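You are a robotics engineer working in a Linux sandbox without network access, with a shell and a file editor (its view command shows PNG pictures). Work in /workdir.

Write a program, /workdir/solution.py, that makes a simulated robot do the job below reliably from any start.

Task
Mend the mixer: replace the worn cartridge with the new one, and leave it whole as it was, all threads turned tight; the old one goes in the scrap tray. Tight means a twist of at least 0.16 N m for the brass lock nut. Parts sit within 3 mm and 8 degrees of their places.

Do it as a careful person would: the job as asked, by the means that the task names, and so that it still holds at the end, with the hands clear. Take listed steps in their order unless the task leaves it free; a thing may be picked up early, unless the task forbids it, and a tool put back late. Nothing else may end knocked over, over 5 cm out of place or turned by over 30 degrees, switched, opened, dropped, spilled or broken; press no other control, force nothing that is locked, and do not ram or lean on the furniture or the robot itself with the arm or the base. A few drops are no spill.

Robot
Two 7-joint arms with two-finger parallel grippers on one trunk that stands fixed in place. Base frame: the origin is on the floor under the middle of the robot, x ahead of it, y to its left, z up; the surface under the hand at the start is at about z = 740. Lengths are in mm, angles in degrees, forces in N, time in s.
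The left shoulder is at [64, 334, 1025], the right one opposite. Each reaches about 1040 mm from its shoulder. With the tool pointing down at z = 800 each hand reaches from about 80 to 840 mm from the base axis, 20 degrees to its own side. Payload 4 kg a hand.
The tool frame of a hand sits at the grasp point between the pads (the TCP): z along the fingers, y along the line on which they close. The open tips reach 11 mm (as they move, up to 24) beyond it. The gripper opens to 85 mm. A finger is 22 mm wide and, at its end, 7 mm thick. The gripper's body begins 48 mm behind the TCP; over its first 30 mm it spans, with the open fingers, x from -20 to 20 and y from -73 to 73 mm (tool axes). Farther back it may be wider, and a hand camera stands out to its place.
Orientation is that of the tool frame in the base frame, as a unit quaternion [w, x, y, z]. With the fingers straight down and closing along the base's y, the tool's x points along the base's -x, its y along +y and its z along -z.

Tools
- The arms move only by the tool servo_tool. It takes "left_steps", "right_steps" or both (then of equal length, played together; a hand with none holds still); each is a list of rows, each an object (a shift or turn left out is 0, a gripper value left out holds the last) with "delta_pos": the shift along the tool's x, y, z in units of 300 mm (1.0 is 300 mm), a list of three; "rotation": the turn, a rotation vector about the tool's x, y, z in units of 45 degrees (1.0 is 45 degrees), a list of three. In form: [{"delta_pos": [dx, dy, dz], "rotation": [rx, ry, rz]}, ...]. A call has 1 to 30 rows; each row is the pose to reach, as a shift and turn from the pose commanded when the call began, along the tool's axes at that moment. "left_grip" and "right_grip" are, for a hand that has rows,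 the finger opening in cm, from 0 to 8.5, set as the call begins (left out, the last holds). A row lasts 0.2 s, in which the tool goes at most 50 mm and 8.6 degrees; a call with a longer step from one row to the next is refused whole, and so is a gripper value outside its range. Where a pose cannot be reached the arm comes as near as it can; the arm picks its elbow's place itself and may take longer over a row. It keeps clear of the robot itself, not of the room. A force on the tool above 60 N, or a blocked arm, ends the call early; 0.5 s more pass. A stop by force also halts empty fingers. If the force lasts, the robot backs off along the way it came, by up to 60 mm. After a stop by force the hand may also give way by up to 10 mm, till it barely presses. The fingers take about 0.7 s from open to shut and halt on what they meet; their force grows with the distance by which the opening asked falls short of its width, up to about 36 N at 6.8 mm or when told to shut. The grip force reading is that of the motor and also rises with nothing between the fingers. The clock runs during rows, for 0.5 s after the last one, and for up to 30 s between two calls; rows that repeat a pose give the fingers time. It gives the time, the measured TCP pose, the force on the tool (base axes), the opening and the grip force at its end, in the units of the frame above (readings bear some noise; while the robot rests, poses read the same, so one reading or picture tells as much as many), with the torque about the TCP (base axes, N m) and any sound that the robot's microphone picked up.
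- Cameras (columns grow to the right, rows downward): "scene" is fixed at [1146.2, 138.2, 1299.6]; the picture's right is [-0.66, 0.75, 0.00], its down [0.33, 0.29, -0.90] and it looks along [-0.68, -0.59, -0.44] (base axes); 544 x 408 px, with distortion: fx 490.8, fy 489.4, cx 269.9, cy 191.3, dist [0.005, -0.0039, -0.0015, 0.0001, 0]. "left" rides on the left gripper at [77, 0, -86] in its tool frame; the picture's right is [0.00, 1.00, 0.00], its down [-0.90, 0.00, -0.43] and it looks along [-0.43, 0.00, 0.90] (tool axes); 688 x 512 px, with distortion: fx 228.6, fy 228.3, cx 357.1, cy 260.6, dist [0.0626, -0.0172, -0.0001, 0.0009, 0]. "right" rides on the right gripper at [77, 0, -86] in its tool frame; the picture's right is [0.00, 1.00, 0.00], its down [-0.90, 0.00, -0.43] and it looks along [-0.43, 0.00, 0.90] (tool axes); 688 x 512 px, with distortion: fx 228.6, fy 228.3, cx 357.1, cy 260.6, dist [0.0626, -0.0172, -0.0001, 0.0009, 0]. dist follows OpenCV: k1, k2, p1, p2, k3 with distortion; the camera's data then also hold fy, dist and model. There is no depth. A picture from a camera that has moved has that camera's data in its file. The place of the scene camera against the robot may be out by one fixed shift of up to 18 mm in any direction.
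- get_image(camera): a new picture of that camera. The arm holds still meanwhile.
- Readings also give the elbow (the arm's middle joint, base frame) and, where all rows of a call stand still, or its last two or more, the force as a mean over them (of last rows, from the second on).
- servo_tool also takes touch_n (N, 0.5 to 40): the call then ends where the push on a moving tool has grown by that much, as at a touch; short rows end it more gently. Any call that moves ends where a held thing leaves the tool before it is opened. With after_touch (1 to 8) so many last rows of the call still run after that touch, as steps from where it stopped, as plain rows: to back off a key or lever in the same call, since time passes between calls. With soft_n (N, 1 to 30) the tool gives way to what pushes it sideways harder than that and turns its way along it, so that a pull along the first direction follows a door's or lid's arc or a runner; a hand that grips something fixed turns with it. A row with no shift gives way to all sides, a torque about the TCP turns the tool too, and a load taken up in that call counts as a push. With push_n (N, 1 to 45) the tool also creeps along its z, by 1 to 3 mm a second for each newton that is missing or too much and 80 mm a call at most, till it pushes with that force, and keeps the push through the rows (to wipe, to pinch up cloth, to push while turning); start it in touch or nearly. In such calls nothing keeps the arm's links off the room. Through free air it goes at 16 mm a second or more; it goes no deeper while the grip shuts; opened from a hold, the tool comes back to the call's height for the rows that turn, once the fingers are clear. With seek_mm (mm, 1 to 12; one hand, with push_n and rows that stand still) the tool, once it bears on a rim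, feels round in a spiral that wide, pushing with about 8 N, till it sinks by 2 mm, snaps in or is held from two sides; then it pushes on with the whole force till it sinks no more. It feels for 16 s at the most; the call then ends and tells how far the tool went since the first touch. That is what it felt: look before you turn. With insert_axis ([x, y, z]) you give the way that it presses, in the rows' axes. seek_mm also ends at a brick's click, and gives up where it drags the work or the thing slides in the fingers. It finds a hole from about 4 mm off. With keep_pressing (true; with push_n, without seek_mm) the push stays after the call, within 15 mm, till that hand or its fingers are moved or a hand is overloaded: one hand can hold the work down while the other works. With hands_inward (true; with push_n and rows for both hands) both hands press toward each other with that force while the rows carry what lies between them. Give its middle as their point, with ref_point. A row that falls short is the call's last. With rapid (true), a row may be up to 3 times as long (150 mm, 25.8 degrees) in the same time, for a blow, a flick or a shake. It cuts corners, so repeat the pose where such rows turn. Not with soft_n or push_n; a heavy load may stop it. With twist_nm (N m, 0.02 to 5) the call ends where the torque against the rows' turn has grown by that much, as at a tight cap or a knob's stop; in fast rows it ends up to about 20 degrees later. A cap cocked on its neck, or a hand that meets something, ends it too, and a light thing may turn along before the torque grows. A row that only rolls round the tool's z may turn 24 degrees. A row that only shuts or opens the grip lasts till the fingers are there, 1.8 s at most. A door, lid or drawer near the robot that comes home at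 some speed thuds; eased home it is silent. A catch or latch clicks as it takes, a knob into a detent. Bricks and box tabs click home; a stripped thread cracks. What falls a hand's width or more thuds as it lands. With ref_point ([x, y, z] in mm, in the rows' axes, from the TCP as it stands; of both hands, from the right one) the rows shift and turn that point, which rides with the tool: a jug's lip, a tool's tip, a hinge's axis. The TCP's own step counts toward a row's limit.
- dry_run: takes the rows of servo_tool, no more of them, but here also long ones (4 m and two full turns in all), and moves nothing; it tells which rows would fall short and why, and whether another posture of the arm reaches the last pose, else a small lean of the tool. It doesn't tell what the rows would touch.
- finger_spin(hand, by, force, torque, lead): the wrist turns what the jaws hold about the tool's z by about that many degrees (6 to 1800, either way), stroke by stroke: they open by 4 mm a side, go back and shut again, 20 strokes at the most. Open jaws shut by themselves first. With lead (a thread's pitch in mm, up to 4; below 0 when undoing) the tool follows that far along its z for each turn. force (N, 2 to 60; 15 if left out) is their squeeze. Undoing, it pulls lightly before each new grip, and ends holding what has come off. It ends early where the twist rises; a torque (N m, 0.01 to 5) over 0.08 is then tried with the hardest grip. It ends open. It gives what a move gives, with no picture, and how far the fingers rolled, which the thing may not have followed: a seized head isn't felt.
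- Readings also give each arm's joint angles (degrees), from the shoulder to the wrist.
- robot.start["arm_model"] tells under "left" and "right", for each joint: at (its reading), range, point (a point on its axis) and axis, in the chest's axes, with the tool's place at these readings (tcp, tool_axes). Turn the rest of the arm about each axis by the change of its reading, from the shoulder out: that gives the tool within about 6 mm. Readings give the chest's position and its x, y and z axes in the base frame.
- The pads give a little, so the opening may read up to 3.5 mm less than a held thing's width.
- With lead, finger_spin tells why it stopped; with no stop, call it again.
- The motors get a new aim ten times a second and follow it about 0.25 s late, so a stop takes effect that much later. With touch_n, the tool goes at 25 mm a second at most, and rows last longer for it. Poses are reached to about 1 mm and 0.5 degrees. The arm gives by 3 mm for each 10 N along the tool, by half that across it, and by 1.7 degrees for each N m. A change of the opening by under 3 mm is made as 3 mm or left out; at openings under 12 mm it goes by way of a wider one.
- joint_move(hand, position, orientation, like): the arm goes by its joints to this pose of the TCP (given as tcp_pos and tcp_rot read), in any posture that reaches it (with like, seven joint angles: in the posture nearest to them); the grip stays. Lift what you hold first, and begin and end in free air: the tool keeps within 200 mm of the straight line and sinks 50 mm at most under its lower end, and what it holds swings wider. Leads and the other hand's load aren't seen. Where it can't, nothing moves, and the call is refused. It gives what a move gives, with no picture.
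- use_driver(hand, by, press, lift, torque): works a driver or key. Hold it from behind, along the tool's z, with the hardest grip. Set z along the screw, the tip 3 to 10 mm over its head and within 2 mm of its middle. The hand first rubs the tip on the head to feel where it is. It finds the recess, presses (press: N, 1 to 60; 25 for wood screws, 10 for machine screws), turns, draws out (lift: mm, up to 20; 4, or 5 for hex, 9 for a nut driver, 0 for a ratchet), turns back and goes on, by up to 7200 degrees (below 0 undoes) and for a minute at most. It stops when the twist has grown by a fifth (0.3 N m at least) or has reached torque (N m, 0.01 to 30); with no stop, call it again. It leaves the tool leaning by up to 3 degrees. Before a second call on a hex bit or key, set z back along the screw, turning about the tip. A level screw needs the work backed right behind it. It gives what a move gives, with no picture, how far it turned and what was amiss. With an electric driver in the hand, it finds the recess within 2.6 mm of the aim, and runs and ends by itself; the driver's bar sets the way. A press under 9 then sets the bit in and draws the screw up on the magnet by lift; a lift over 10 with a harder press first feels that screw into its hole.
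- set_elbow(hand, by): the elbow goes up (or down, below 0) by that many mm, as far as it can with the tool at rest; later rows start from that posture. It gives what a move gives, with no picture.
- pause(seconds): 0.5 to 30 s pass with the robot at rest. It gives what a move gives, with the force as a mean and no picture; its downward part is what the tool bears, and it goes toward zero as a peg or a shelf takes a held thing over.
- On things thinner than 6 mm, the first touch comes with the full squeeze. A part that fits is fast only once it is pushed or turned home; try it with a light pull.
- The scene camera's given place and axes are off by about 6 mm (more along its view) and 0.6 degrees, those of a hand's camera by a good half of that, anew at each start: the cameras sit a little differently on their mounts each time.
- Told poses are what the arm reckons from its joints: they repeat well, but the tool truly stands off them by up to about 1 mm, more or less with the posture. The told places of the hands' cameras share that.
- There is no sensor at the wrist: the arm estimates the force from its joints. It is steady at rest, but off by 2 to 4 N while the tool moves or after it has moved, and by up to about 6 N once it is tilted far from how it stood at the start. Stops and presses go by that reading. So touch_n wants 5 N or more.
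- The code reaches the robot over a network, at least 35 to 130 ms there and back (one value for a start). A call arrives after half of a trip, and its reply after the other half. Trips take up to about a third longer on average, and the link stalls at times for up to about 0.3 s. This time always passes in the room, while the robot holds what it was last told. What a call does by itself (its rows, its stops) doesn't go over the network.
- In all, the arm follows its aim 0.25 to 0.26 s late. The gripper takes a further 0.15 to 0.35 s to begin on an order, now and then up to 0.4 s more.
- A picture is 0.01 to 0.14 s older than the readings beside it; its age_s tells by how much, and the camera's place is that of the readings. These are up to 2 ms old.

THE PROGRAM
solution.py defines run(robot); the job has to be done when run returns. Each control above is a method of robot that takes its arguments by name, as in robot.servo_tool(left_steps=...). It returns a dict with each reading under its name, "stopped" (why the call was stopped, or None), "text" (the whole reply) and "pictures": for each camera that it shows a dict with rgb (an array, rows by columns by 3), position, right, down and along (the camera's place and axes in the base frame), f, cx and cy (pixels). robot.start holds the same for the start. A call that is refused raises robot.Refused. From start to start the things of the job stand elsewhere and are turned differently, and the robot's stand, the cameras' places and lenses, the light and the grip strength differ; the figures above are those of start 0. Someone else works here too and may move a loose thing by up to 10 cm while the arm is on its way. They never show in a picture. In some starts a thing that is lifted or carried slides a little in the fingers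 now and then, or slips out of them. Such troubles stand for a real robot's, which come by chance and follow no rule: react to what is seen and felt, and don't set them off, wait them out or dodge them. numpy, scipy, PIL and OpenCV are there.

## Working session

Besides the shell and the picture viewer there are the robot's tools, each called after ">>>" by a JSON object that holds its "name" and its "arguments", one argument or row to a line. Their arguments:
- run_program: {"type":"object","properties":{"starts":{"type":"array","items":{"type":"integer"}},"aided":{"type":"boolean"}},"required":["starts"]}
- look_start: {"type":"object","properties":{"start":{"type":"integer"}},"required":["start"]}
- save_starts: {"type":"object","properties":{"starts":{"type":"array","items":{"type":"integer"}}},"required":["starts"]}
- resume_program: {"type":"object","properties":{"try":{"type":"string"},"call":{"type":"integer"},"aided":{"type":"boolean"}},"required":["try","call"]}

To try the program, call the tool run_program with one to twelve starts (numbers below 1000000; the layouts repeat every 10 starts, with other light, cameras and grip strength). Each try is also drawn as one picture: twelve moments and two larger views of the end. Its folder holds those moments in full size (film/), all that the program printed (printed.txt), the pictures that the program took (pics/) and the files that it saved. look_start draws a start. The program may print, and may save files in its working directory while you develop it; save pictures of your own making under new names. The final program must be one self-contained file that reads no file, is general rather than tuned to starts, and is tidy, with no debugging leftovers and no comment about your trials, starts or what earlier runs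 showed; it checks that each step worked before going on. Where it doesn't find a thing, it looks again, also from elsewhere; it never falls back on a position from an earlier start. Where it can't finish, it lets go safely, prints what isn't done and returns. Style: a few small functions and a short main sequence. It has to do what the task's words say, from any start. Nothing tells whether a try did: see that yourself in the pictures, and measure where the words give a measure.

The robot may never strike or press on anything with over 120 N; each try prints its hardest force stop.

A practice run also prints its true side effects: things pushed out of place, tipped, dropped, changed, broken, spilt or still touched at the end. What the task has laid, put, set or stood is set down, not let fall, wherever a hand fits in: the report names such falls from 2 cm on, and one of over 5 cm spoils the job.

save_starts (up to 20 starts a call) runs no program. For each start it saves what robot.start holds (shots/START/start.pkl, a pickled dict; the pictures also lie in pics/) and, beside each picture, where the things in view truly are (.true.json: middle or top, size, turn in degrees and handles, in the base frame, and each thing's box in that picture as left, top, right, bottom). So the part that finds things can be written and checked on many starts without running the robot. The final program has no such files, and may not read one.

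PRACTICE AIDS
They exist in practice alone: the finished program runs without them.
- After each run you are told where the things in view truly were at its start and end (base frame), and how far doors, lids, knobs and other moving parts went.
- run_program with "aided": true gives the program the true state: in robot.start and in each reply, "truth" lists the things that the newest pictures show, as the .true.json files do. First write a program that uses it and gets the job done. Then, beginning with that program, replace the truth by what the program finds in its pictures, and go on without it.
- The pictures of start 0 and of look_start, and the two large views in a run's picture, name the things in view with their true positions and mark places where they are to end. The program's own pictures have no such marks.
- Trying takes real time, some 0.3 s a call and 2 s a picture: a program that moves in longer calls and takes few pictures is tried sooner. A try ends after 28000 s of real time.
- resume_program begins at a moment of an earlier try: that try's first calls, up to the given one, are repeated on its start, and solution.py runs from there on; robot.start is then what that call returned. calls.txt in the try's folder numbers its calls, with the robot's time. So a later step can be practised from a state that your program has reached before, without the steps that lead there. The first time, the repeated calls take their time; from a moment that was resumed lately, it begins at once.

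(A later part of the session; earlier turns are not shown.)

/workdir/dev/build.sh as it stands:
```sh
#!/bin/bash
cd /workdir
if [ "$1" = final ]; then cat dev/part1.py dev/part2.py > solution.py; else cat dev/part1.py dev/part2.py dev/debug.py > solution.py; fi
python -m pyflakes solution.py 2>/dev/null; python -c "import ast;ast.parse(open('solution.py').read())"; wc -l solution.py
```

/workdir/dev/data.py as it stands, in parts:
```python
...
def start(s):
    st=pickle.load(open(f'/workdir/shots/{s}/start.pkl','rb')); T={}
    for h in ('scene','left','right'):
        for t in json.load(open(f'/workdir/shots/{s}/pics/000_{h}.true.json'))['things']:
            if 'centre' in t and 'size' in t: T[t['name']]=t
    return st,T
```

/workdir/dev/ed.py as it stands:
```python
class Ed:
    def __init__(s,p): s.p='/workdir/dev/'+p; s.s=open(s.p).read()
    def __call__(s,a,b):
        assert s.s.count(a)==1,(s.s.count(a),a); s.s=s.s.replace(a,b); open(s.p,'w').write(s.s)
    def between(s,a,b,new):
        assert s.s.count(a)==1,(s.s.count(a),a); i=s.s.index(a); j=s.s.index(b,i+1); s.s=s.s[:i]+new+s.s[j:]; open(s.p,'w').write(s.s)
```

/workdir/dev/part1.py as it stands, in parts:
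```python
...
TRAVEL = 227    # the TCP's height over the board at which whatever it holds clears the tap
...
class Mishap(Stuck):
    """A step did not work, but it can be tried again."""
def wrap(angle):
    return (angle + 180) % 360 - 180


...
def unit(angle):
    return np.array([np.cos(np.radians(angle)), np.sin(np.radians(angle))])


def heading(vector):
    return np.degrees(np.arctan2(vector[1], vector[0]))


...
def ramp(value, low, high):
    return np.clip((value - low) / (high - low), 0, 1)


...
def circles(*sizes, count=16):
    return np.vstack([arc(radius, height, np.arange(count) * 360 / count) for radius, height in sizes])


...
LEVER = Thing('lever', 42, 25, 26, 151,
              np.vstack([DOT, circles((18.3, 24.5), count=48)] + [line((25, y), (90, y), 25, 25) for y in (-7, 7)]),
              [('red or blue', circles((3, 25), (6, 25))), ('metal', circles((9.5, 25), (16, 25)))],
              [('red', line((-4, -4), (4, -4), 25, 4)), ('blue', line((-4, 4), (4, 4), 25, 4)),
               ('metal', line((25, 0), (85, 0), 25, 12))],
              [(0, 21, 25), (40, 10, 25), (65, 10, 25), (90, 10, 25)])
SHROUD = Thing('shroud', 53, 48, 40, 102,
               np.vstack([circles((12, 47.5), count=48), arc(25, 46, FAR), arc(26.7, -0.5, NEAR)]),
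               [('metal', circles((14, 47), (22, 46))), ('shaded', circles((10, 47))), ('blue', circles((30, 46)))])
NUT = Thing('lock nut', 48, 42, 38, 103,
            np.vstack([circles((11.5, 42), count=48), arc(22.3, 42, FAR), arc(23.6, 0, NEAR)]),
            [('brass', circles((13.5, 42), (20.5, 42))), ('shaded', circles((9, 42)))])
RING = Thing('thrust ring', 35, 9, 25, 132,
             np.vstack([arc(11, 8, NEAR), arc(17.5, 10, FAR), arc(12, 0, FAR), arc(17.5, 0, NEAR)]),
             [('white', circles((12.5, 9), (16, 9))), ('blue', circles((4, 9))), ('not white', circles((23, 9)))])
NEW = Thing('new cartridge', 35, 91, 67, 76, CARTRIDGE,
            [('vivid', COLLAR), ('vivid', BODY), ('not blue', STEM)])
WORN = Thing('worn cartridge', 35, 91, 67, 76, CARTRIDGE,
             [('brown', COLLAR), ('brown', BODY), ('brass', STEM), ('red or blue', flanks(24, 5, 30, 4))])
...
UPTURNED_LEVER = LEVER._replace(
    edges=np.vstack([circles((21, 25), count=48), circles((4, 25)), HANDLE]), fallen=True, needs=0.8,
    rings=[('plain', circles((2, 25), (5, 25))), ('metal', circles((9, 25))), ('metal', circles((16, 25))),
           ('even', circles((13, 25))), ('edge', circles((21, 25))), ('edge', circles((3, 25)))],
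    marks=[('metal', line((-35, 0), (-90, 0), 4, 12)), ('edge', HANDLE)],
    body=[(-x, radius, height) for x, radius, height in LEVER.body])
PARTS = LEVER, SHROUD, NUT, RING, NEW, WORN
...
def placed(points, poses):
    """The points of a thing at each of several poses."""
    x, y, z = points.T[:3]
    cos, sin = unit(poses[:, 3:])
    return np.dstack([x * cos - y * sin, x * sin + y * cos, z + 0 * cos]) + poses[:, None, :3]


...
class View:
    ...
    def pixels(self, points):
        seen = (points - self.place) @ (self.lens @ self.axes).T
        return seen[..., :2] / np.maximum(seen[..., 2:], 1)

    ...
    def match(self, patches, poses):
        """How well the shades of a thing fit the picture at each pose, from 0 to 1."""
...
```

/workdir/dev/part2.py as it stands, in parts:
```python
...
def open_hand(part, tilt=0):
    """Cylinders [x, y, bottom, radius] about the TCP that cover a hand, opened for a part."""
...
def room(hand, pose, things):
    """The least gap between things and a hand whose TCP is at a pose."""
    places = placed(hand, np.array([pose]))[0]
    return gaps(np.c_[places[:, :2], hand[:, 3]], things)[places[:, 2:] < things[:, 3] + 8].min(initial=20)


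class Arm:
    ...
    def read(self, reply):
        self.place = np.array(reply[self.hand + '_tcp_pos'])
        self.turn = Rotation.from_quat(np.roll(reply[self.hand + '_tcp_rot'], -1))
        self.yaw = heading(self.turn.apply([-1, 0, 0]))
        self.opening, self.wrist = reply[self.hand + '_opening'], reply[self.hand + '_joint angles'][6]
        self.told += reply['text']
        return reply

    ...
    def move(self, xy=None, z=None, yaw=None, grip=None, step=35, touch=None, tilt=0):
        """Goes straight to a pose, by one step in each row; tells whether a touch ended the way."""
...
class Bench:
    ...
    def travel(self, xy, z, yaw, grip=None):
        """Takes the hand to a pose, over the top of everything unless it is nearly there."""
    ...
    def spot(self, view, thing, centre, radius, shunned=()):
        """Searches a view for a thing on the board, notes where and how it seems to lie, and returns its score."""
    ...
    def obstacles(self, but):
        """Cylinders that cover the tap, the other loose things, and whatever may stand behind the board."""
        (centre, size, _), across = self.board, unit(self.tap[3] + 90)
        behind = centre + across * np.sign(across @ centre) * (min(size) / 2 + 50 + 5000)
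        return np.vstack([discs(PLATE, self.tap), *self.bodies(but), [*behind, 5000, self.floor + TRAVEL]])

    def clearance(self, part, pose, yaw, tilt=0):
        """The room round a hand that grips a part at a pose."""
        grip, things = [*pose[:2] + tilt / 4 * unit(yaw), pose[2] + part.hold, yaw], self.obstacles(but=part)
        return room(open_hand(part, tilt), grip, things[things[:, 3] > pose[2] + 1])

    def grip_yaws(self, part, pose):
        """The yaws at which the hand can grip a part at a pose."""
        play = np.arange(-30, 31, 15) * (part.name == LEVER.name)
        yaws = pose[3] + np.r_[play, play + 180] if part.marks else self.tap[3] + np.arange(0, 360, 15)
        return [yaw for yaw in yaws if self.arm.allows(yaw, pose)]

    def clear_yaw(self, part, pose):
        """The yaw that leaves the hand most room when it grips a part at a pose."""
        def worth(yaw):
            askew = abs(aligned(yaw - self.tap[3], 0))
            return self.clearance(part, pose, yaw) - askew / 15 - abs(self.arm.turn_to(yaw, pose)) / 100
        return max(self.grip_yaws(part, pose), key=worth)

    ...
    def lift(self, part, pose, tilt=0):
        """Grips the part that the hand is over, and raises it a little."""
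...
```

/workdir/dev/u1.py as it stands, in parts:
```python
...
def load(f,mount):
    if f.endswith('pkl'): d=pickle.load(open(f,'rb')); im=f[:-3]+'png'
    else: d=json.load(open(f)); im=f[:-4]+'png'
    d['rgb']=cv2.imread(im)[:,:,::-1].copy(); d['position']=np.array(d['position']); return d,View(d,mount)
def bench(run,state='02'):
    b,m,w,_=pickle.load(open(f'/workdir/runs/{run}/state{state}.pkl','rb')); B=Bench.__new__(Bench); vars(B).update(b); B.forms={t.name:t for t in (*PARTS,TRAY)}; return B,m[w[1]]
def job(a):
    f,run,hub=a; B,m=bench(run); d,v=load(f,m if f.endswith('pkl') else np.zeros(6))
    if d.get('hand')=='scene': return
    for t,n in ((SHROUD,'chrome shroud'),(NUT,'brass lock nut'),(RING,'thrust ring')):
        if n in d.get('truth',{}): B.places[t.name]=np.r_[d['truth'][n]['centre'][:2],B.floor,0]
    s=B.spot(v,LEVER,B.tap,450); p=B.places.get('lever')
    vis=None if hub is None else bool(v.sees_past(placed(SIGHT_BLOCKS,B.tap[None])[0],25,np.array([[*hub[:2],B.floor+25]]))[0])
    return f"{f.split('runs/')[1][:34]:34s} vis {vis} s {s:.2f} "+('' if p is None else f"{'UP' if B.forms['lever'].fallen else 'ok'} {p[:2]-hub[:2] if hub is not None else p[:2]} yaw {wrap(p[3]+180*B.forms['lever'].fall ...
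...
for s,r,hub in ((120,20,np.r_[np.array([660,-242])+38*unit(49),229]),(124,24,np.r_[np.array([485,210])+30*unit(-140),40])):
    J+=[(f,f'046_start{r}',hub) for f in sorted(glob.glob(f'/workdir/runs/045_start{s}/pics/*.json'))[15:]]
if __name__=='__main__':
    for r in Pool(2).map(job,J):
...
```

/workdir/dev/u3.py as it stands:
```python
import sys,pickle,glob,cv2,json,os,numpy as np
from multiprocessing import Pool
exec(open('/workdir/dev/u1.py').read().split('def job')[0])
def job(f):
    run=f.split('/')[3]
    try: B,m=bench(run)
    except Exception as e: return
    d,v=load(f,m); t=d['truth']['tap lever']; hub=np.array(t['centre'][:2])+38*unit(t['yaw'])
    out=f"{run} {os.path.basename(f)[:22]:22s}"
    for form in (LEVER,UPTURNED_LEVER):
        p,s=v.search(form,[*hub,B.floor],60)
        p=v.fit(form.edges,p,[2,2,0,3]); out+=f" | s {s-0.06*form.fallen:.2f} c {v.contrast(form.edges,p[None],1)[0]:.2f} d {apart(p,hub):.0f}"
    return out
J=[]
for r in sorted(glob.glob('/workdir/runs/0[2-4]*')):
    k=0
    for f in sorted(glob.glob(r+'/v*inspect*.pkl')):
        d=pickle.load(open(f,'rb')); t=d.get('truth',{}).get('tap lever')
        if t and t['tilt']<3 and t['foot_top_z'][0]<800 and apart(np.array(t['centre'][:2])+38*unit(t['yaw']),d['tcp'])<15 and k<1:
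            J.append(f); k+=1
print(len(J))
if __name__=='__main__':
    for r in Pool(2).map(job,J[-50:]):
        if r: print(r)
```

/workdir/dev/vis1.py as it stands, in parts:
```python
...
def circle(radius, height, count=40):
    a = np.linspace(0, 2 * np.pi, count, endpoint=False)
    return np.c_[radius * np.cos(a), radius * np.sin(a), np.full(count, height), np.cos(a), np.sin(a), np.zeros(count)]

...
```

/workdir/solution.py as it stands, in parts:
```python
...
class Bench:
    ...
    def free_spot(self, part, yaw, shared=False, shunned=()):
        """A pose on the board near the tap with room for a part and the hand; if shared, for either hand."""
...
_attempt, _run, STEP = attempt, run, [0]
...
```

View /tmp/a.png

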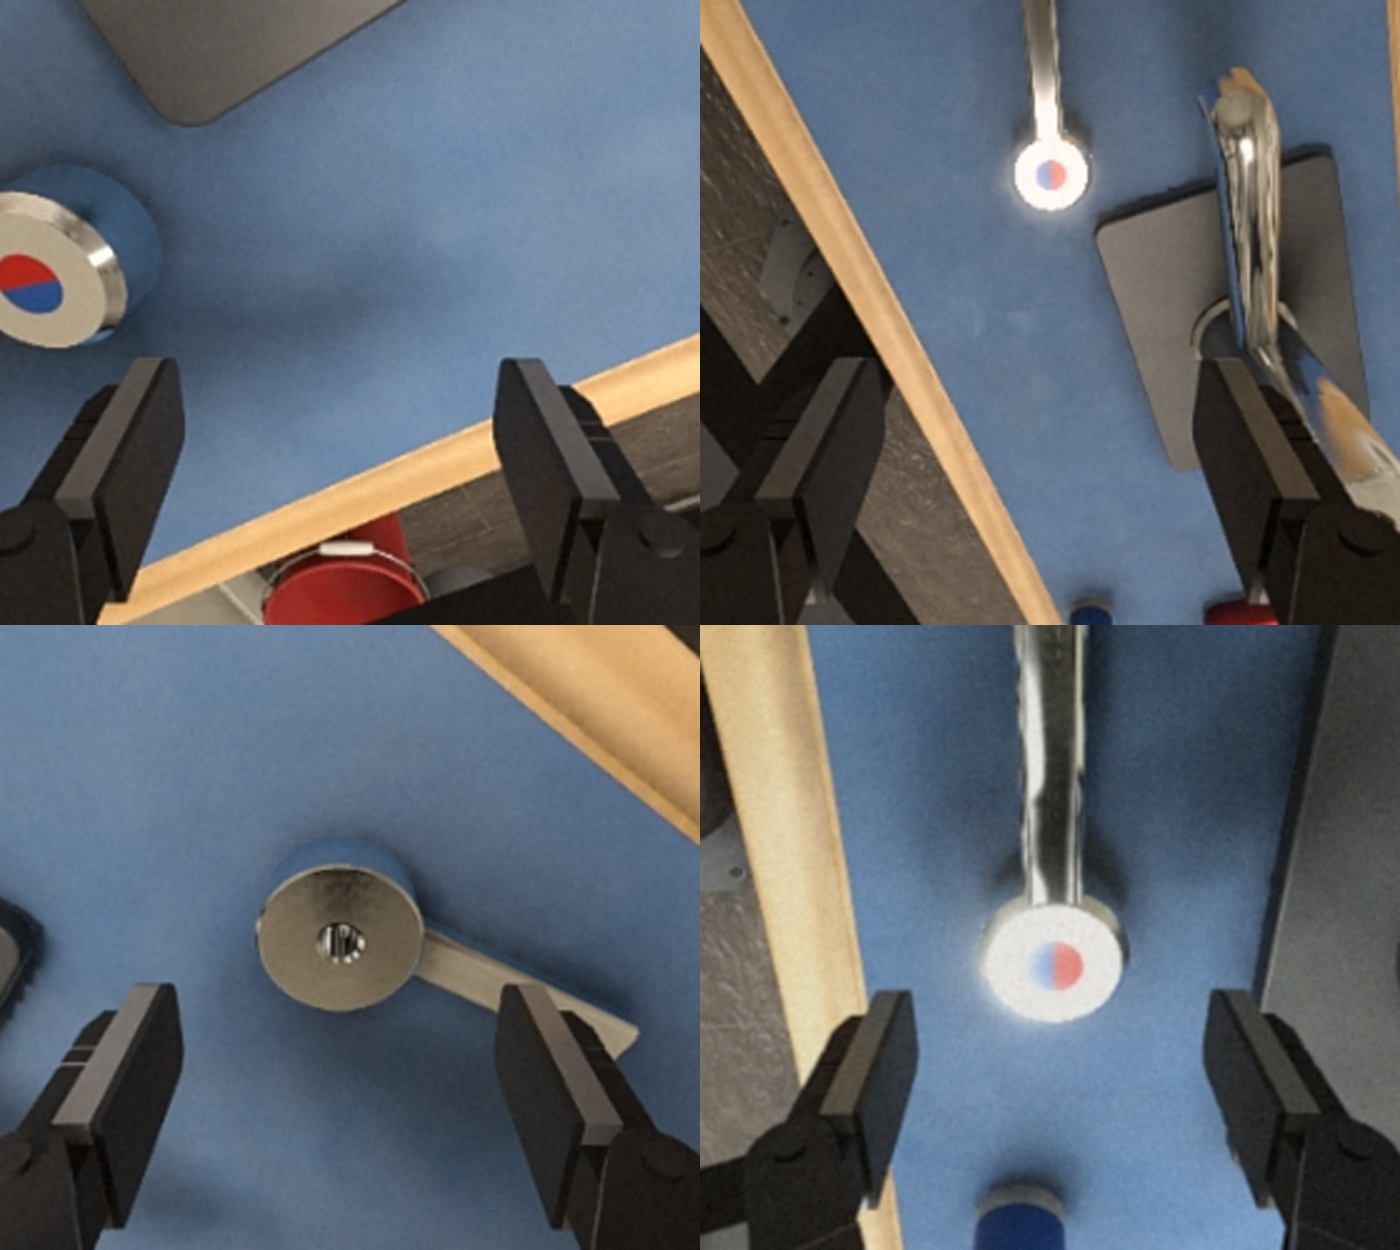

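```bash
cd /workdir/dev; python - <<'EOF'
from ed import Ed
e=Ed('part1.py')
e("""    glare = (1 - is_blue) * np.maximum(ramp(level, 0.4, 0.6), ramp(green, 5.35, 5.5)) * ramp(green - red, -0.12, -0.05)
""","""    metal, dazzle = plain * ramp(level, -0.5, -0.2), ramp(green, 5.35, 5.5)
    glare = (1 - is_blue) * np.maximum(ramp(level, 0.4, 0.6), dazzle) * ramp(green - red, -0.12, -0.05)
""")
e("""'metal': plain * ramp(level, -0.5, -0.2),
""","""'metal': metal, 'dull': metal * (1 - dazzle),
""")
e("""('metal', circles((9, 25))), ('metal', circles((16, 25))),
           ('even'""","""('dull', circles((9, 25))), ('dull', circles((16, 25))),
           ('even'""")
e=Ed('part2.py')
e.between('    def clearance(self','    def grip_yaws(','''    def clearance(self, part, pose, yaw, tilt=0):
        """The room round a hand that grips a part at a pose; a fingertip on the foot plate does little harm."""
        hand, things = open_hand(part, tilt), self.obstacles(but=part)
        grip, low = [*pose[:2] + tilt / 4 * unit(yaw), pose[2] + part.hold, yaw], things[:, 3] < self.floor + 15
        return room(hand, grip, things[~low]) + np.clip(room(hand, grip, things[low]) - 5, -8, 0) * (pose[2] < self.floor + 5)

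''')
e('''        arm = self.arm
        if arm.move(z=pose[2] + part.hold, step=5, touch=10, tilt=tilt):
            if arm.place[2]''','''        arm, over = self.arm, pose[:2] + tilt / 4 * unit(self.arm.aim_yaw)
        if any(arm.move(over, pose[2] + height, step=5, touch=10, tilt=tilt) for height in (part.height + 45, part.hold)):
            if arm.place[2]''')
e('''        arm.move(pose[:2] + tilt / 4 * unit(arm.yaw), tilt=tilt)
        self.lift(part, pose, tilt)''','''        self.lift(part, pose, tilt)''')
e('''                yaw = self.clear_yaw(form, pose)
                self.travel(pose, self.arm.aim[2] if abs(wrap(yaw - self.arm.aim_yaw)) < 20 else self.floor + TRAVEL, yaw)
''','''                yaw = self.clear_yaw(form, pose)
                self.travel(pose, self.arm.aim[2] if abs(wrap(yaw - self.arm.aim_yaw)) < 20 else self.floor + TRAVEL, yaw)
''')
EOF
cd ..; python dev/u3.py | awk '{print $1,$5,$7,$12,$14}' | tr '\n' ';'; echo; cat > /tmp/t.py <<'EOF'
exec(open('/workdir/dev/u1.py').read().split('def job')[0])
for f in ['050_start124/v018']+sorted(glob.glob('/workdir/runs/04[7-9]*/v0*inspect*.pkl'))+sorted(glob.glob('/workdir/runs/050*/v0*inspect*.pkl')):
    if not f.endswith('pkl'): f=glob.glob('/workdir/runs/'+f+'*.pkl')[0]
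    st=f.split('_start')[1].split('/')[0]; B,m=bench('046_start'+('24' if st=='124' else st)); d,v=load(f,m); t=d['truth']['tap lever']; hub=np.array(t['centre'][:2])+38*unit(t['yaw'])
    s=B.spot(v,LEVER,hub,60); print(f[14:40],t['tilt'],f'{s:.2f}',B.forms['lever'].fallen, np.round(B.places['lever'][:2]-hub) if s else '')
EOF
python /tmp/t.py
```

```text
29    ;029_start61 0.98 0.84 0.64 0.59;029_start63 0.97 0.94 0.62 0.67;029_start66 0.84 0.75 0.66 0.39;029_start69 0.98 0.84 0.66 0.51;031_start60 0.98 0.89 0.63 0.57;031_start61 0.98 0.83 0.63 0.58;031_start63 0.98 0.92 0.63 0.60;031_start64 1.00 0.84 0.64 0.61;031_start66 0.79 0.73 0.67 0.40;031_start67 0.98 0.90 0.65 0.61;037_start60 0.97 0.89 0.63 0.58;037_start62 0.95 0.79 0.62 0.46;037_start65 0.99 0.87 0.64 0.45;037_start67 0.99 0.90 0.66 0.61;037_start68 0.97 0.85 0.62 0.59;037_start69 0.99 0.84 0.64 0.57;037_start71 0.99 0.87 0.65 0.58;037_start74 0.84 0.80 0.61 0.45;041_start110 0.97 0.93 0.64 0.61;043_start60 0.98 0.89 0.63 0.59;043_start65 0.99 0.87 0.64 0.45;043_start68 0.97 0.84 0.61 0.42;044_start28 0.95 0.79 0.61 0.56;044_start68 0.97 0.84 0.62 0.57;044_start69 0.99 0.83 0.65 0.61;047_start21 0.99 0.64 0.64 0.39;048_start23 1.00 0.80 0.61 0.63;049_start25 0.99 0.72 0.63 0.58;
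050_start124/v018_inspect_ 0 0.63 False [-2. -2.]
047_start21/v006_inspect_l 180 0.63 True [ 3. 18.]
047_start21/v007_inspect_l 0 0.99 False [-0.  1.]
047_start21/v008_inspect_l 0 0.98 False [-0.  1.]
048_start23/v006_inspect_l 180 0.93 True [-1.  0.]
048_start23/v007_inspect_l 180 0.90 True [ 0. -1.]
048_start23/v013_inspect_l 180 0.94 True [-1. -1.]
048_start23/v014_inspect_l 180 0.93 True [1. 1.]
048_start23/v015_inspect_l 180 0.73 True [1. 1.]
048_start23/v016_inspect_l 180 0.71 True [2. 1.]
048_start23/v017_inspect_l 0 1.00 False [0. 1.]
048_start23/v018_inspect_l 0 0.96 False [-1. -1.]
049_start25/v006_inspect_l 171 0.91 True [-2.  3.]
049_start25/v007_inspect_l 0 0.99 False [-0.  2.]
049_start25/v008_inspect_l 0 0.98 False [-0.  1.]
050_start124/v006_inspect_ 142 0.75 True [ 57. -33.]
050_start124/v007_inspect_ 142 0.71 True [ 19. -30.]
050_start124/v008_inspect_ 142 0.94 True [3. 3.]
050_start124/v009_inspect_ 142 0.79 True [-4.  8.]
050_start124/v010_inspect_ 142 0.86 True [-3. -5.]
050_start124/v011_inspect_ 142 0.82 True [-7.  2.]
050_start124/v012_inspect_ 142 0.88 True [-3. -4.]
050_start124/v013_inspect_ 142 0.91 True [ 2. -2.]
050_start124/v014_inspect_ 180 0.93 True [2. 1.]
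050_start124/v015_inspect_ 180 0.82 True [2. 1.]
050_start124/v016_inspect_ 0 0.93 False [3. 2.]
050_start124/v017_inspect_ 9 0.96 False [-4.  5.]
050_start124/v018_inspect_ 0 0.63 False [-2. -2.]
```

```bash
cd /workdir; cat > dev/u4.py <<'EOF'
import re
exec(open('/workdir/dev/u1.py').read().split('def job')[0])
NAMES = {'lever': 'tap lever', 'shroud': 'chrome shroud', 'lock nut': 'brass lock nut'}
want=sys.argv[1]; J=[]
for r in range(20,30):
    fs=sorted(glob.glob(f'/workdir/runs/046_start{r}/v*.pkl'))
    for l in open(f'/workdir/runs/046_start{r}/printed.txt'):
        m=re.match(r'SAMPLE (.*?) +s +\S+ call (\d+) pic (\d+) along +(\S+) across +(\S+) z +(\S+) tilt (\S+)',l)
        if m and m[1]==want and 0<float(m[6])<90: J+=[(r,fs[int(m[3])+k],fs[int(m[3])-1],l[22:100]) for k in (-3,-1)]
def job(a):
    r,f,ft,l=a; B,m=bench(f'046_start{r}'); d,v=load(f,m); t=pickle.load(open(ft,'rb'))['truth'][NAMES.get(want,want)]
    part=[p for p in PARTS if p.name==want][0]; c=np.array(t['centre'][:2])+(38*unit(t['yaw']) if part is LEVER else 0)
    s=B.spot(v,part,c,120); p=B.places.get(want)
    im=(np.exp(v.logs)-15).clip(0,255).astype(np.uint8)[:,:,::-1].copy(); k=4; big=cv2.resize(im,None,fx=k,fy=k,interpolation=cv2.INTER_CUBIC)
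    if s:
        for q in v.pixels(placed(B.forms[want].edges,p[None]))[0][::3]: cv2.circle(big,tuple(((q+.5)*k).astype(int)),1,(0,0,255),-1)
    big=cv2.copyMakeBorder(big,200,200,200,200,cv2.BORDER_CONSTANT); o=np.clip(v.pixels(np.r_[c,t['centre'][2]]).astype(int)*k,0,[688*k,512*k])
    out=big[o[1]:o[1]+400,o[0]:o[0]+400].copy(); cv2.putText(out,f'{r} {f[-25:-15]} {s:.2f}',(5,15),0,.6,(0,255,255),1)
    return f"{r} {l} s {s:.2f} {p[:2]-c if s else ''} {B.forms[want].fallen}",out
if __name__=='__main__':
    R=Pool(2).map(job,J); print(*[r[0] for r in R],sep='\n'); ims=[r[1] for r in R]; ims+=[ims[0]*0]*(-len(ims)%4)
    cv2.imwrite('/tmp/a.png',np.vstack([np.hstack(ims[i:i+4]) for i in range(0,len(ims),4)]))
EOF
python dev/u4.py "thrust ring"
```

```text
20 s    9 call 146 pic 38 along     0 across    56 z   29 tilt 53 yaw -0 foot [ 9 s 0.63 [-57.7  33.8] False
20 s    9 call 146 pic 38 along     0 across    56 z   29 tilt 53 yaw -0 foot [ 9 s 0.61 [86.4 95.9] False
23 s   25 call 108 pic 30 along   -17 across    74 z   12 tilt 150 yaw 31 foot [- s 0.81 [-1.6  1.9] False
23 s   25 call 108 pic 30 along   -17 across    74 z   12 tilt 150 yaw 31 foot [- s 0.00  False
24 s    2 call 128 pic 34 along    32 across    50 z   16 tilt 0 yaw -1 foot [12. s 0.00  False
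24 s    2 call 128 pic 34 along    32 across    50 z   16 tilt 0 yaw -1 foot [12. s 0.61 [-124.6  -83.2] False
25 s   11 call 181 pic 51 along    38 across    44 z   17 tilt 0 yaw 1 foot [13.  s 0.00  False
25 s   11 call 181 pic 51 along    38 across    44 z   17 tilt 0 yaw 1 foot [13.  s 0.65 [-79.  -63.5] False
26 s   42 call 132 pic 34 along     5 across    75 z   12 tilt 28 yaw 4 foot [-1. s 0.81 [1.2 0.3] False
26 s   42 call 132 pic 34 along     5 across    75 z   12 tilt 28 yaw 4 foot [-1. s 0.00  False
28 s   30 call 107 pic 30 along     4 across    72 z   12 tilt 148 yaw 66 foot [- s 0.63 [-41.7 -35.6] False
28 s   30 call 107 pic 30 along     4 across    72 z   12 tilt 148 yaw 66 foot [- s 0.63 [-92.8 -41.7] False
29 s   15 call 121 pic 34 along    50 across    92 z    4 tilt 0 yaw -1 foot [-0. s 1.00 [-1.7  0.7] False
29 s   15 call 121 pic 34 along    50 across    92 z    4 tilt 0 yaw -1 foot [-0. s 0.99 [-1.2  0.1] False
```

View /tmp/a.png

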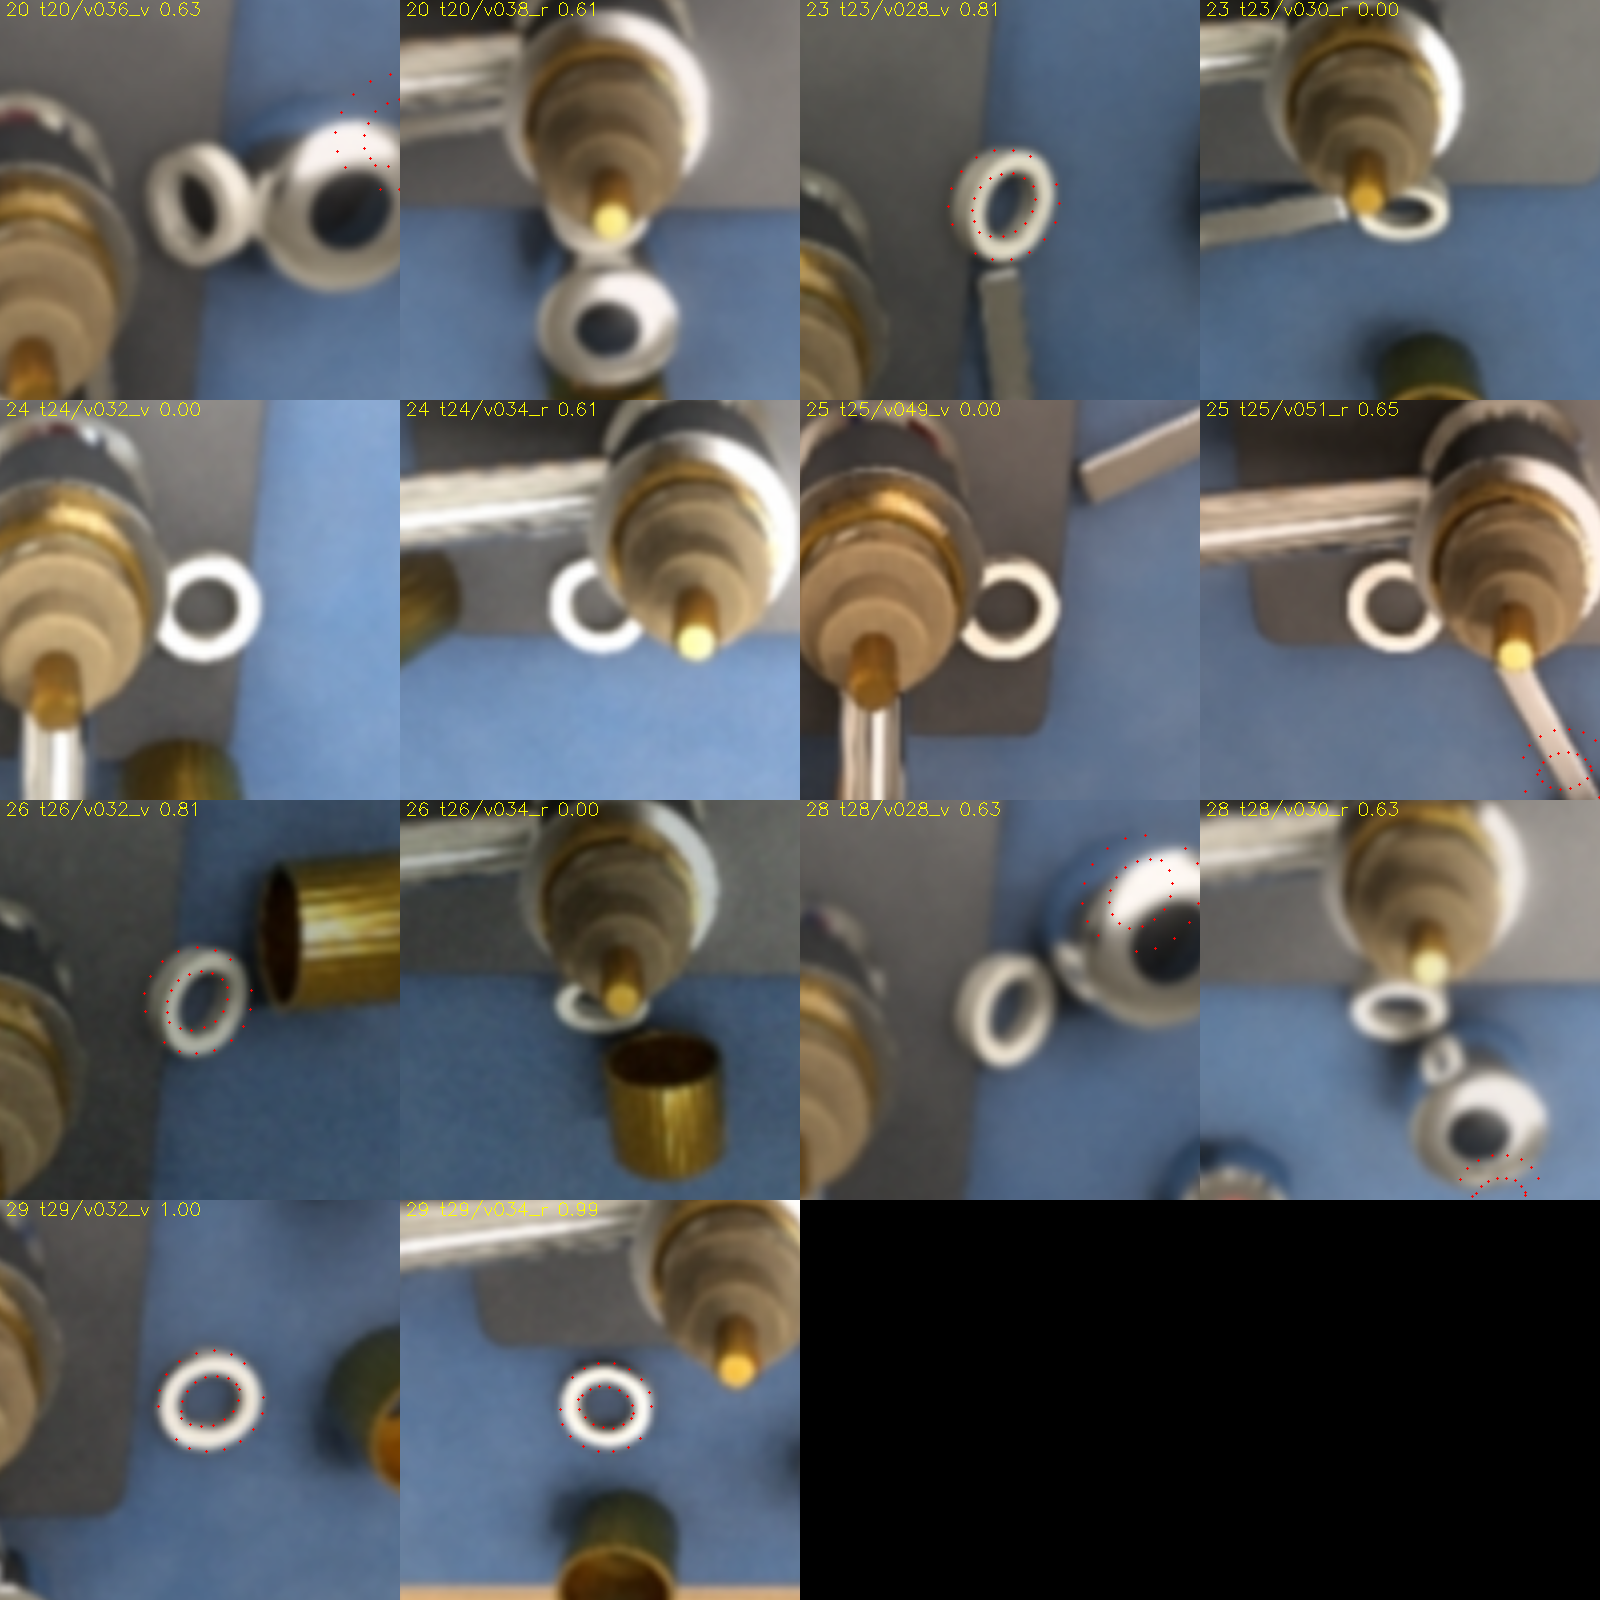

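```bash
cd /workdir/dev; python - <<'EOF'
from ed import Ed
e=Ed('part1.py')
e("""PARTS = LEVER, SHROUD, NUT, RING, NEW, WORN
FALLEN = [""","""RING_ON_PLATE = RING._replace(rings=[('white', circles((13, 9))), ('white', circles((15.5, 9))),
                                     ('not white', circles((4, 9), (7, 9))), ('not white', circles((23, 9)))])
PARTS = LEVER, SHROUD, NUT, RING, NEW, WORN
FALLEN = [""")
e("          UPTURNED_LEVER]","          UPTURNED_LEVER, RING_ON_PLATE]")
EOF
cd ..; python dev/u4.py "thrust ring"; cat > dev/near.py <<'EOF'


_lift_off, DONE, RNG = lift_off, set(), [None]
def lift_off(bench, part):
    ok = _lift_off(bench, part); arm = bench.arm
    if ok and part.name not in DONE and part.name in WHICH:
        DONE.add(part.name); rng = RNG[0]
        spot = bench.free_spot(part, bench.tap[3]); way = unit(heading(spot[:2] - arm.aim[:2])); s = rng.uniform(0, 45)
        arm.held = None
        if part is LEVER and s < 25:
            arm.move(z=arm.aim[2] - rng.uniform(15, 30)); arm.move(z=bench.floor + TRAVEL, step=10, grip=part.width + 7)
        else:
            arm.move(arm.aim[:2] + s * way); arm.move(arm.aim[:2] + 70 * way, grip=part.width + 7)
        print('INJECT', part.name, f'{s:.0f}')
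        raise Mishap(f'the {part.name} was dropped')
    return ok
_run3, WHICH = run, []
def run(robot):
    RNG[0] = np.random.default_rng(int(robot.start['pictures']['left']['rgb'].sum()))
    WHICH.extend(RNG[0].choice([p.name for p in (LEVER, SHROUD, NUT, RING, WORN)], 3, replace=False))
    _run3(robot)
_attempt3 = attempt
def attempt(bench, step, part):
    if STEP[0] >= 7 or (len(DONE) == 3 and step is not scrap): return
    return _attempt3(bench, step, part)
EOF
dev/build.sh; cat dev/near.py >> solution.py
```

```text
20 s    9 call 146 pic 38 along     0 across    56 z   29 tilt 53 yaw -0 foot [ 9 s 0.70 [-0.7  6. ] False
20 s    9 call 146 pic 38 along     0 across    56 z   29 tilt 53 yaw -0 foot [ 9 s 0.61 [86.4 95.9] False
23 s   25 call 108 pic 30 along   -17 across    74 z   12 tilt 150 yaw 31 foot [- s 0.93 [-1.4  1.9] False
23 s   25 call 108 pic 30 along   -17 across    74 z   12 tilt 150 yaw 31 foot [- s 0.00  False
24 s    2 call 128 pic 34 along    32 across    50 z   16 tilt 0 yaw -1 foot [12. s 0.93 [-0.5  1.3] False
24 s    2 call 128 pic 34 along    32 across    50 z   16 tilt 0 yaw -1 foot [12. s 0.60 [ 61.  -40.9] False
25 s   11 call 181 pic 51 along    38 across    44 z   17 tilt 0 yaw 1 foot [13.  s 0.91 [-1.6  2.1] False
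25 s   11 call 181 pic 51 along    38 across    44 z   17 tilt 0 yaw 1 foot [13.  s 0.67 [-124.4  -90.4] False
26 s   42 call 132 pic 34 along     5 across    75 z   12 tilt 28 yaw 4 foot [-1. s 0.89 [1.3 0.3] False
26 s   42 call 132 pic 34 along     5 across    75 z   12 tilt 28 yaw 4 foot [-1. s 0.00  False
28 s   30 call 107 pic 30 along     4 across    72 z   12 tilt 148 yaw 66 foot [- s 0.76 [-1.4  3.4] False
28 s   30 call 107 pic 30 along     4 across    72 z   12 tilt 148 yaw 66 foot [- s 0.64 [-56.4 -33.1] False
29 s   15 call 121 pic 34 along    50 across    92 z    4 tilt 0 yaw -1 foot [-0. s 1.00 [-1.7  0.7] False
29 s   15 call 121 pic 34 along    50 across    92 z    4 tilt 0 yaw -1 foot [-0. s 1.00 [-1.2  0.1] False
1211 solution.py
```

>>> {"name": "run_program", "arguments": {
  "starts": [20,21,22,24,25,26,27,29],
  "aided": true
}}

```text
start 20: the program ran to its end; ended at 521 s after 230 calls; force stops 0; side effects: none; picture: runs/051_start20/film.png
truly, at the start (base frame, mm): new cartridge middle [477.0, -357.0, 796.0], turned -7.0 degrees; tap lever middle [699.0, -320.0, 913.0], turned -135.0 degrees; chrome shroud middle [672.0, -347.0, 877.0], turned -135.0 degrees; scrap tray top [465.0, -513.0, 755.0], turned 30.0 degrees; scrap tray middle [465.0, -513.0, 763.0], turned -150.0 degrees
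truly, at the end (base frame, mm): new cartridge middle [477.0, -357.0, 796.0], turned -7.0 degrees; thrust ring middle [553.0, -299.0, 755.0], turned 45.0 degrees; tap lever middle [610.0, -231.0, 763.0], turned -134.0 degrees; brass lock nut middle [591.0, -511.0, 772.0], turned -112.0 degrees; chrome shroud middle [694.0, -148.0, 775.0], turned 144.0 degrees; worn cartridge middle [468.0, -513.0, 800.0], turned -135.0 degrees; scrap tray top [465.0, -514.0, 755.0], turned 30.0 degrees; scrap tray middle [465.0, -514.0, 763.0], turned -150.0 degrees

start 21: the program ran to its end; ended at 786 s after 343 calls; force stops 0; side effects: none; picture: runs/051_start21/film.png
truly, at the start (base frame, mm): new cartridge middle [399.0, 22.0, 796.0], turned -100.0 degrees; tap lever middle [521.0, 218.0, 913.0], turned -90.0 degrees; chrome shroud middle [521.0, 180.0, 877.0], turned -90.0 degrees; scrap tray top [514.0, -68.0, 755.0], turned -134.0 degrees; mixer tap body middle [521.0, 217.0, 809.0], turned -90.0 degrees; blue work board middle [476.0, 210.0, 745.0], turned -90.0 degrees; scrap tray middle [514.0, -68.0, 763.0], turned 46.0 degrees
truly, at the end (base frame, mm): new cartridge middle [399.0, 22.0, 796.0], turned -100.0 degrees; tap lever middle [402.0, 298.0, 763.0], turned -90.0 degrees; brass lock nut middle [431.0, 412.0, 772.0], turned -100.0 degrees; chrome shroud middle [392.0, 161.0, 775.0], turned 96.0 degrees; worn cartridge middle [520.0, 180.0, 872.0], turned -90.0 degrees; scrap tray top [514.0, -68.0, 755.0], turned -134.0 degrees

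start 22: the program ran to its end; ended at 427 s after 166 calls; force stops 0; side effects: none; picture: runs/051_start22/film.png
truly, at the start (base frame, mm): new cartridge middle [397.0, -87.0, 796.0], turned -63.0 degrees; tap lever middle [521.0, 218.0, 913.0], turned -90.0 degrees; chrome shroud middle [521.0, 180.0, 877.0], turned -90.0 degrees; scrap tray top [496.0, -120.0, 755.0], turned 90.0 degrees; mixer tap body middle [521.0, 217.0, 809.0], turned -90.0 degrees; scrap tray middle [496.0, -120.0, 763.0], turned -90.0 degrees; blue work board middle [476.0, 210.0, 745.0], turned -90.0 degrees
truly, at the end (base frame, mm): new cartridge middle [397.0, -87.0, 796.0], turned -63.0 degrees; tap lever middle [523.0, 261.0, 849.0], turned 93.0 degrees; chrome shroud middle [521.0, 180.0, 877.0], turned -90.0 degrees; worn cartridge middle [521.0, 180.0, 872.0], turned -90.0 degrees; scrap tray top [496.0, -120.0, 755.0], turned 90.0 degrees

start 24: the program ran to its end; ended at 660 s after 286 calls; force stops 0; side effects: none; picture: runs/051_start24/film.png
truly, at the start (base frame, mm): new cartridge middle [357.0, -45.0, 796.0], turned -102.0 degrees; tap lever middle [521.0, 218.0, 913.0], turned -90.0 degrees; chrome shroud middle [521.0, 180.0, 877.0], turned -90.0 degrees; scrap tray top [496.0, -120.0, 755.0], turned 90.0 degrees; scrap tray middle [496.0, -120.0, 763.0], turned -90.0 degrees; mixer tap body middle [521.0, 217.0, 809.0], turned -90.0 degrees; blue work board middle [476.0, 210.0, 745.0], turned -90.0 degrees
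truly, at the end (base frame, mm): new cartridge middle [357.0, -45.0, 796.0], turned -102.0 degrees; thrust ring middle [586.0, 30.0, 755.0], turned -89.0 degrees; tap lever middle [403.0, 300.0, 763.0], turned -92.0 degrees; brass lock nut middle [412.0, 72.0, 772.0], turned -68.0 degrees; chrome shroud middle [391.0, 161.0, 775.0], turned -90.0 degrees; worn cartridge middle [501.0, -119.0, 800.0], turned 9.0 degrees; scrap tray top [496.0, -120.0, 755.0], turned 90.0 degrees

start 25: the program ran to its end; ended at 1147 s after 501 calls; force stops 0; side effects: none; picture: runs/051_start25/film.png
truly, at the start (base frame, mm): new cartridge middle [667.0, -71.0, 796.0], turned -177.0 degrees; tap lever middle [621.0, 118.0, 913.0], turned -90.0 degrees; chrome shroud middle [621.0, 80.0, 877.0], turned -90.0 degrees; scrap tray top [460.0, -76.0, 755.0], turned 96.0 degrees; mixer tap body middle [621.0, 117.0, 809.0], turned -90.0 degrees; blue work board middle [576.0, 110.0, 745.0], turned -90.0 degrees; scrap tray middle [460.0, -76.0, 763.0], turned -84.0 degrees
truly, at the end (base frame, mm): new cartridge middle [667.0, -71.0, 796.0], turned -177.0 degrees; thrust ring middle [459.0, -73.0, 815.0], turned -90.0 degrees; tap lever middle [498.0, 231.0, 763.0], turned -87.0 degrees; brass lock nut middle [551.0, 330.0, 772.0], turned -5.0 degrees; chrome shroud middle [481.0, 97.0, 775.0], turned -178.0 degrees; worn cartridge middle [459.0, -73.0, 800.0], turned -90.0 degrees; scrap tray top [460.0, -76.0, 755.0], turned 96.0 degrees

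start 26: the program ran to its end; ended at 420 s after 171 calls; force stops 0; side effects: mixer nut on the floor; picture: runs/051_start26/film.png
truly, at the start (base frame, mm): new cartridge middle [375.0, -446.0, 796.0], turned 24.0 degrees; tap lever middle [593.0, -426.0, 913.0], turned -135.0 degrees; chrome shroud middle [566.0, -453.0, 877.0], turned -135.0 degrees; scrap tray top [336.0, -648.0, 755.0], turned 45.0 degrees; mixer tap body middle [593.0, -427.0, 809.0], turned -135.0 degrees
truly, at the end (base frame, mm): new cartridge middle [375.0, -446.0, 796.0], turned 24.0 degrees; thrust ring middle [566.0, -454.0, 887.0], turned -135.0 degrees; tap lever middle [552.0, -305.0, 763.0], turned -136.0 degrees; brass lock nut middle [295.0, -224.0, 21.0], turned -161.0 degrees; chrome shroud middle [488.0, -603.0, 775.0], turned -135.0 degrees; worn cartridge middle [566.0, -454.0, 872.0], turned -135.0 degrees; scrap tray top [336.0, -648.0, 755.0], turned 45.0 degrees; scrap tray middle [336.0, -648.0, 763.0], turned -135.0 degrees; mixer tap body middle [593.0, -427.0, 809.0], turned -135.0 degrees; blue work board middle [556.0, -400.0, 745.0], turned -135.0 degrees

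start 27: the program ran to its end; ended at 492 s after 206 calls; force stops 0; side effects: mixer shroud is still touched; picture: runs/051_start27/film.png
truly, at the start (base frame, mm): new cartridge middle [585.0, -61.0, 796.0], turned -37.0 degrees; tap lever middle [621.0, 118.0, 913.0], turned -90.0 degrees; chrome shroud middle [621.0, 80.0, 877.0], turned -90.0 degrees; scrap tray top [572.0, -189.0, 755.0], turned -180.0 degrees; scrap tray middle [572.0, -189.0, 763.0], turned 0.0 degrees
truly, at the end (base frame, mm): new cartridge middle [585.0, -61.0, 796.0], turned -37.0 degrees; tap lever middle [502.0, 218.0, 763.0], turned -90.0 degrees; brass lock nut middle [621.0, 80.0, 875.0], turned -90.0 degrees; chrome shroud middle [110.0, 38.0, 166.0], turned -63.0 degrees; worn cartridge middle [621.0, 79.0, 872.0], turned -90.0 degrees; scrap tray top [572.0, -189.0, 755.0], turned -180.0 degrees

start 29: the program ran to its end; ended at 286 s after 122 calls; force stops 0; side effects: none; picture: runs/051_start29/film.png
truly, at the start (base frame, mm): new cartridge middle [549.0, -288.0, 796.0], turned -134.0 degrees; tap lever middle [699.0, -320.0, 913.0], turned -135.0 degrees; chrome shroud middle [672.0, -347.0, 877.0], turned -135.0 degrees; scrap tray top [501.0, -448.0, 755.0], turned 41.0 degrees; scrap tray middle [501.0, -448.0, 763.0], turned -139.0 degrees
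truly, at the end (base frame, mm): new cartridge middle [549.0, -288.0, 796.0], turned -134.0 degrees; tap lever middle [495.0, -614.0, 763.0], turned 68.0 degrees; chrome shroud middle [672.0, -347.0, 877.0], turned -135.0 degrees; worn cartridge middle [672.0, -348.0, 872.0], turned -135.0 degrees; scrap tray top [501.0, -448.0, 755.0], turned 41.0 degrees; scrap tray middle [501.0, -448.0, 763.0], turned -139.0 degrees; mixer tap body middle [699.0, -321.0, 809.0], turned -135.0 degrees; red tea towel middle [414.0, -882.0, 765.0], its own corners [[504.0, -995.0, 741.0], [457.0, -835.0, 743.0], [289.0, -869.0, 741.0], [374.0, -943.0, 741.0]], 21% lying open; blue work board middle [662.0, -294.0, 745.0], turned -135.0 degrees; mixer leaflet middle [898.0, -493.0, 873.0], turned -133.0 degrees
```

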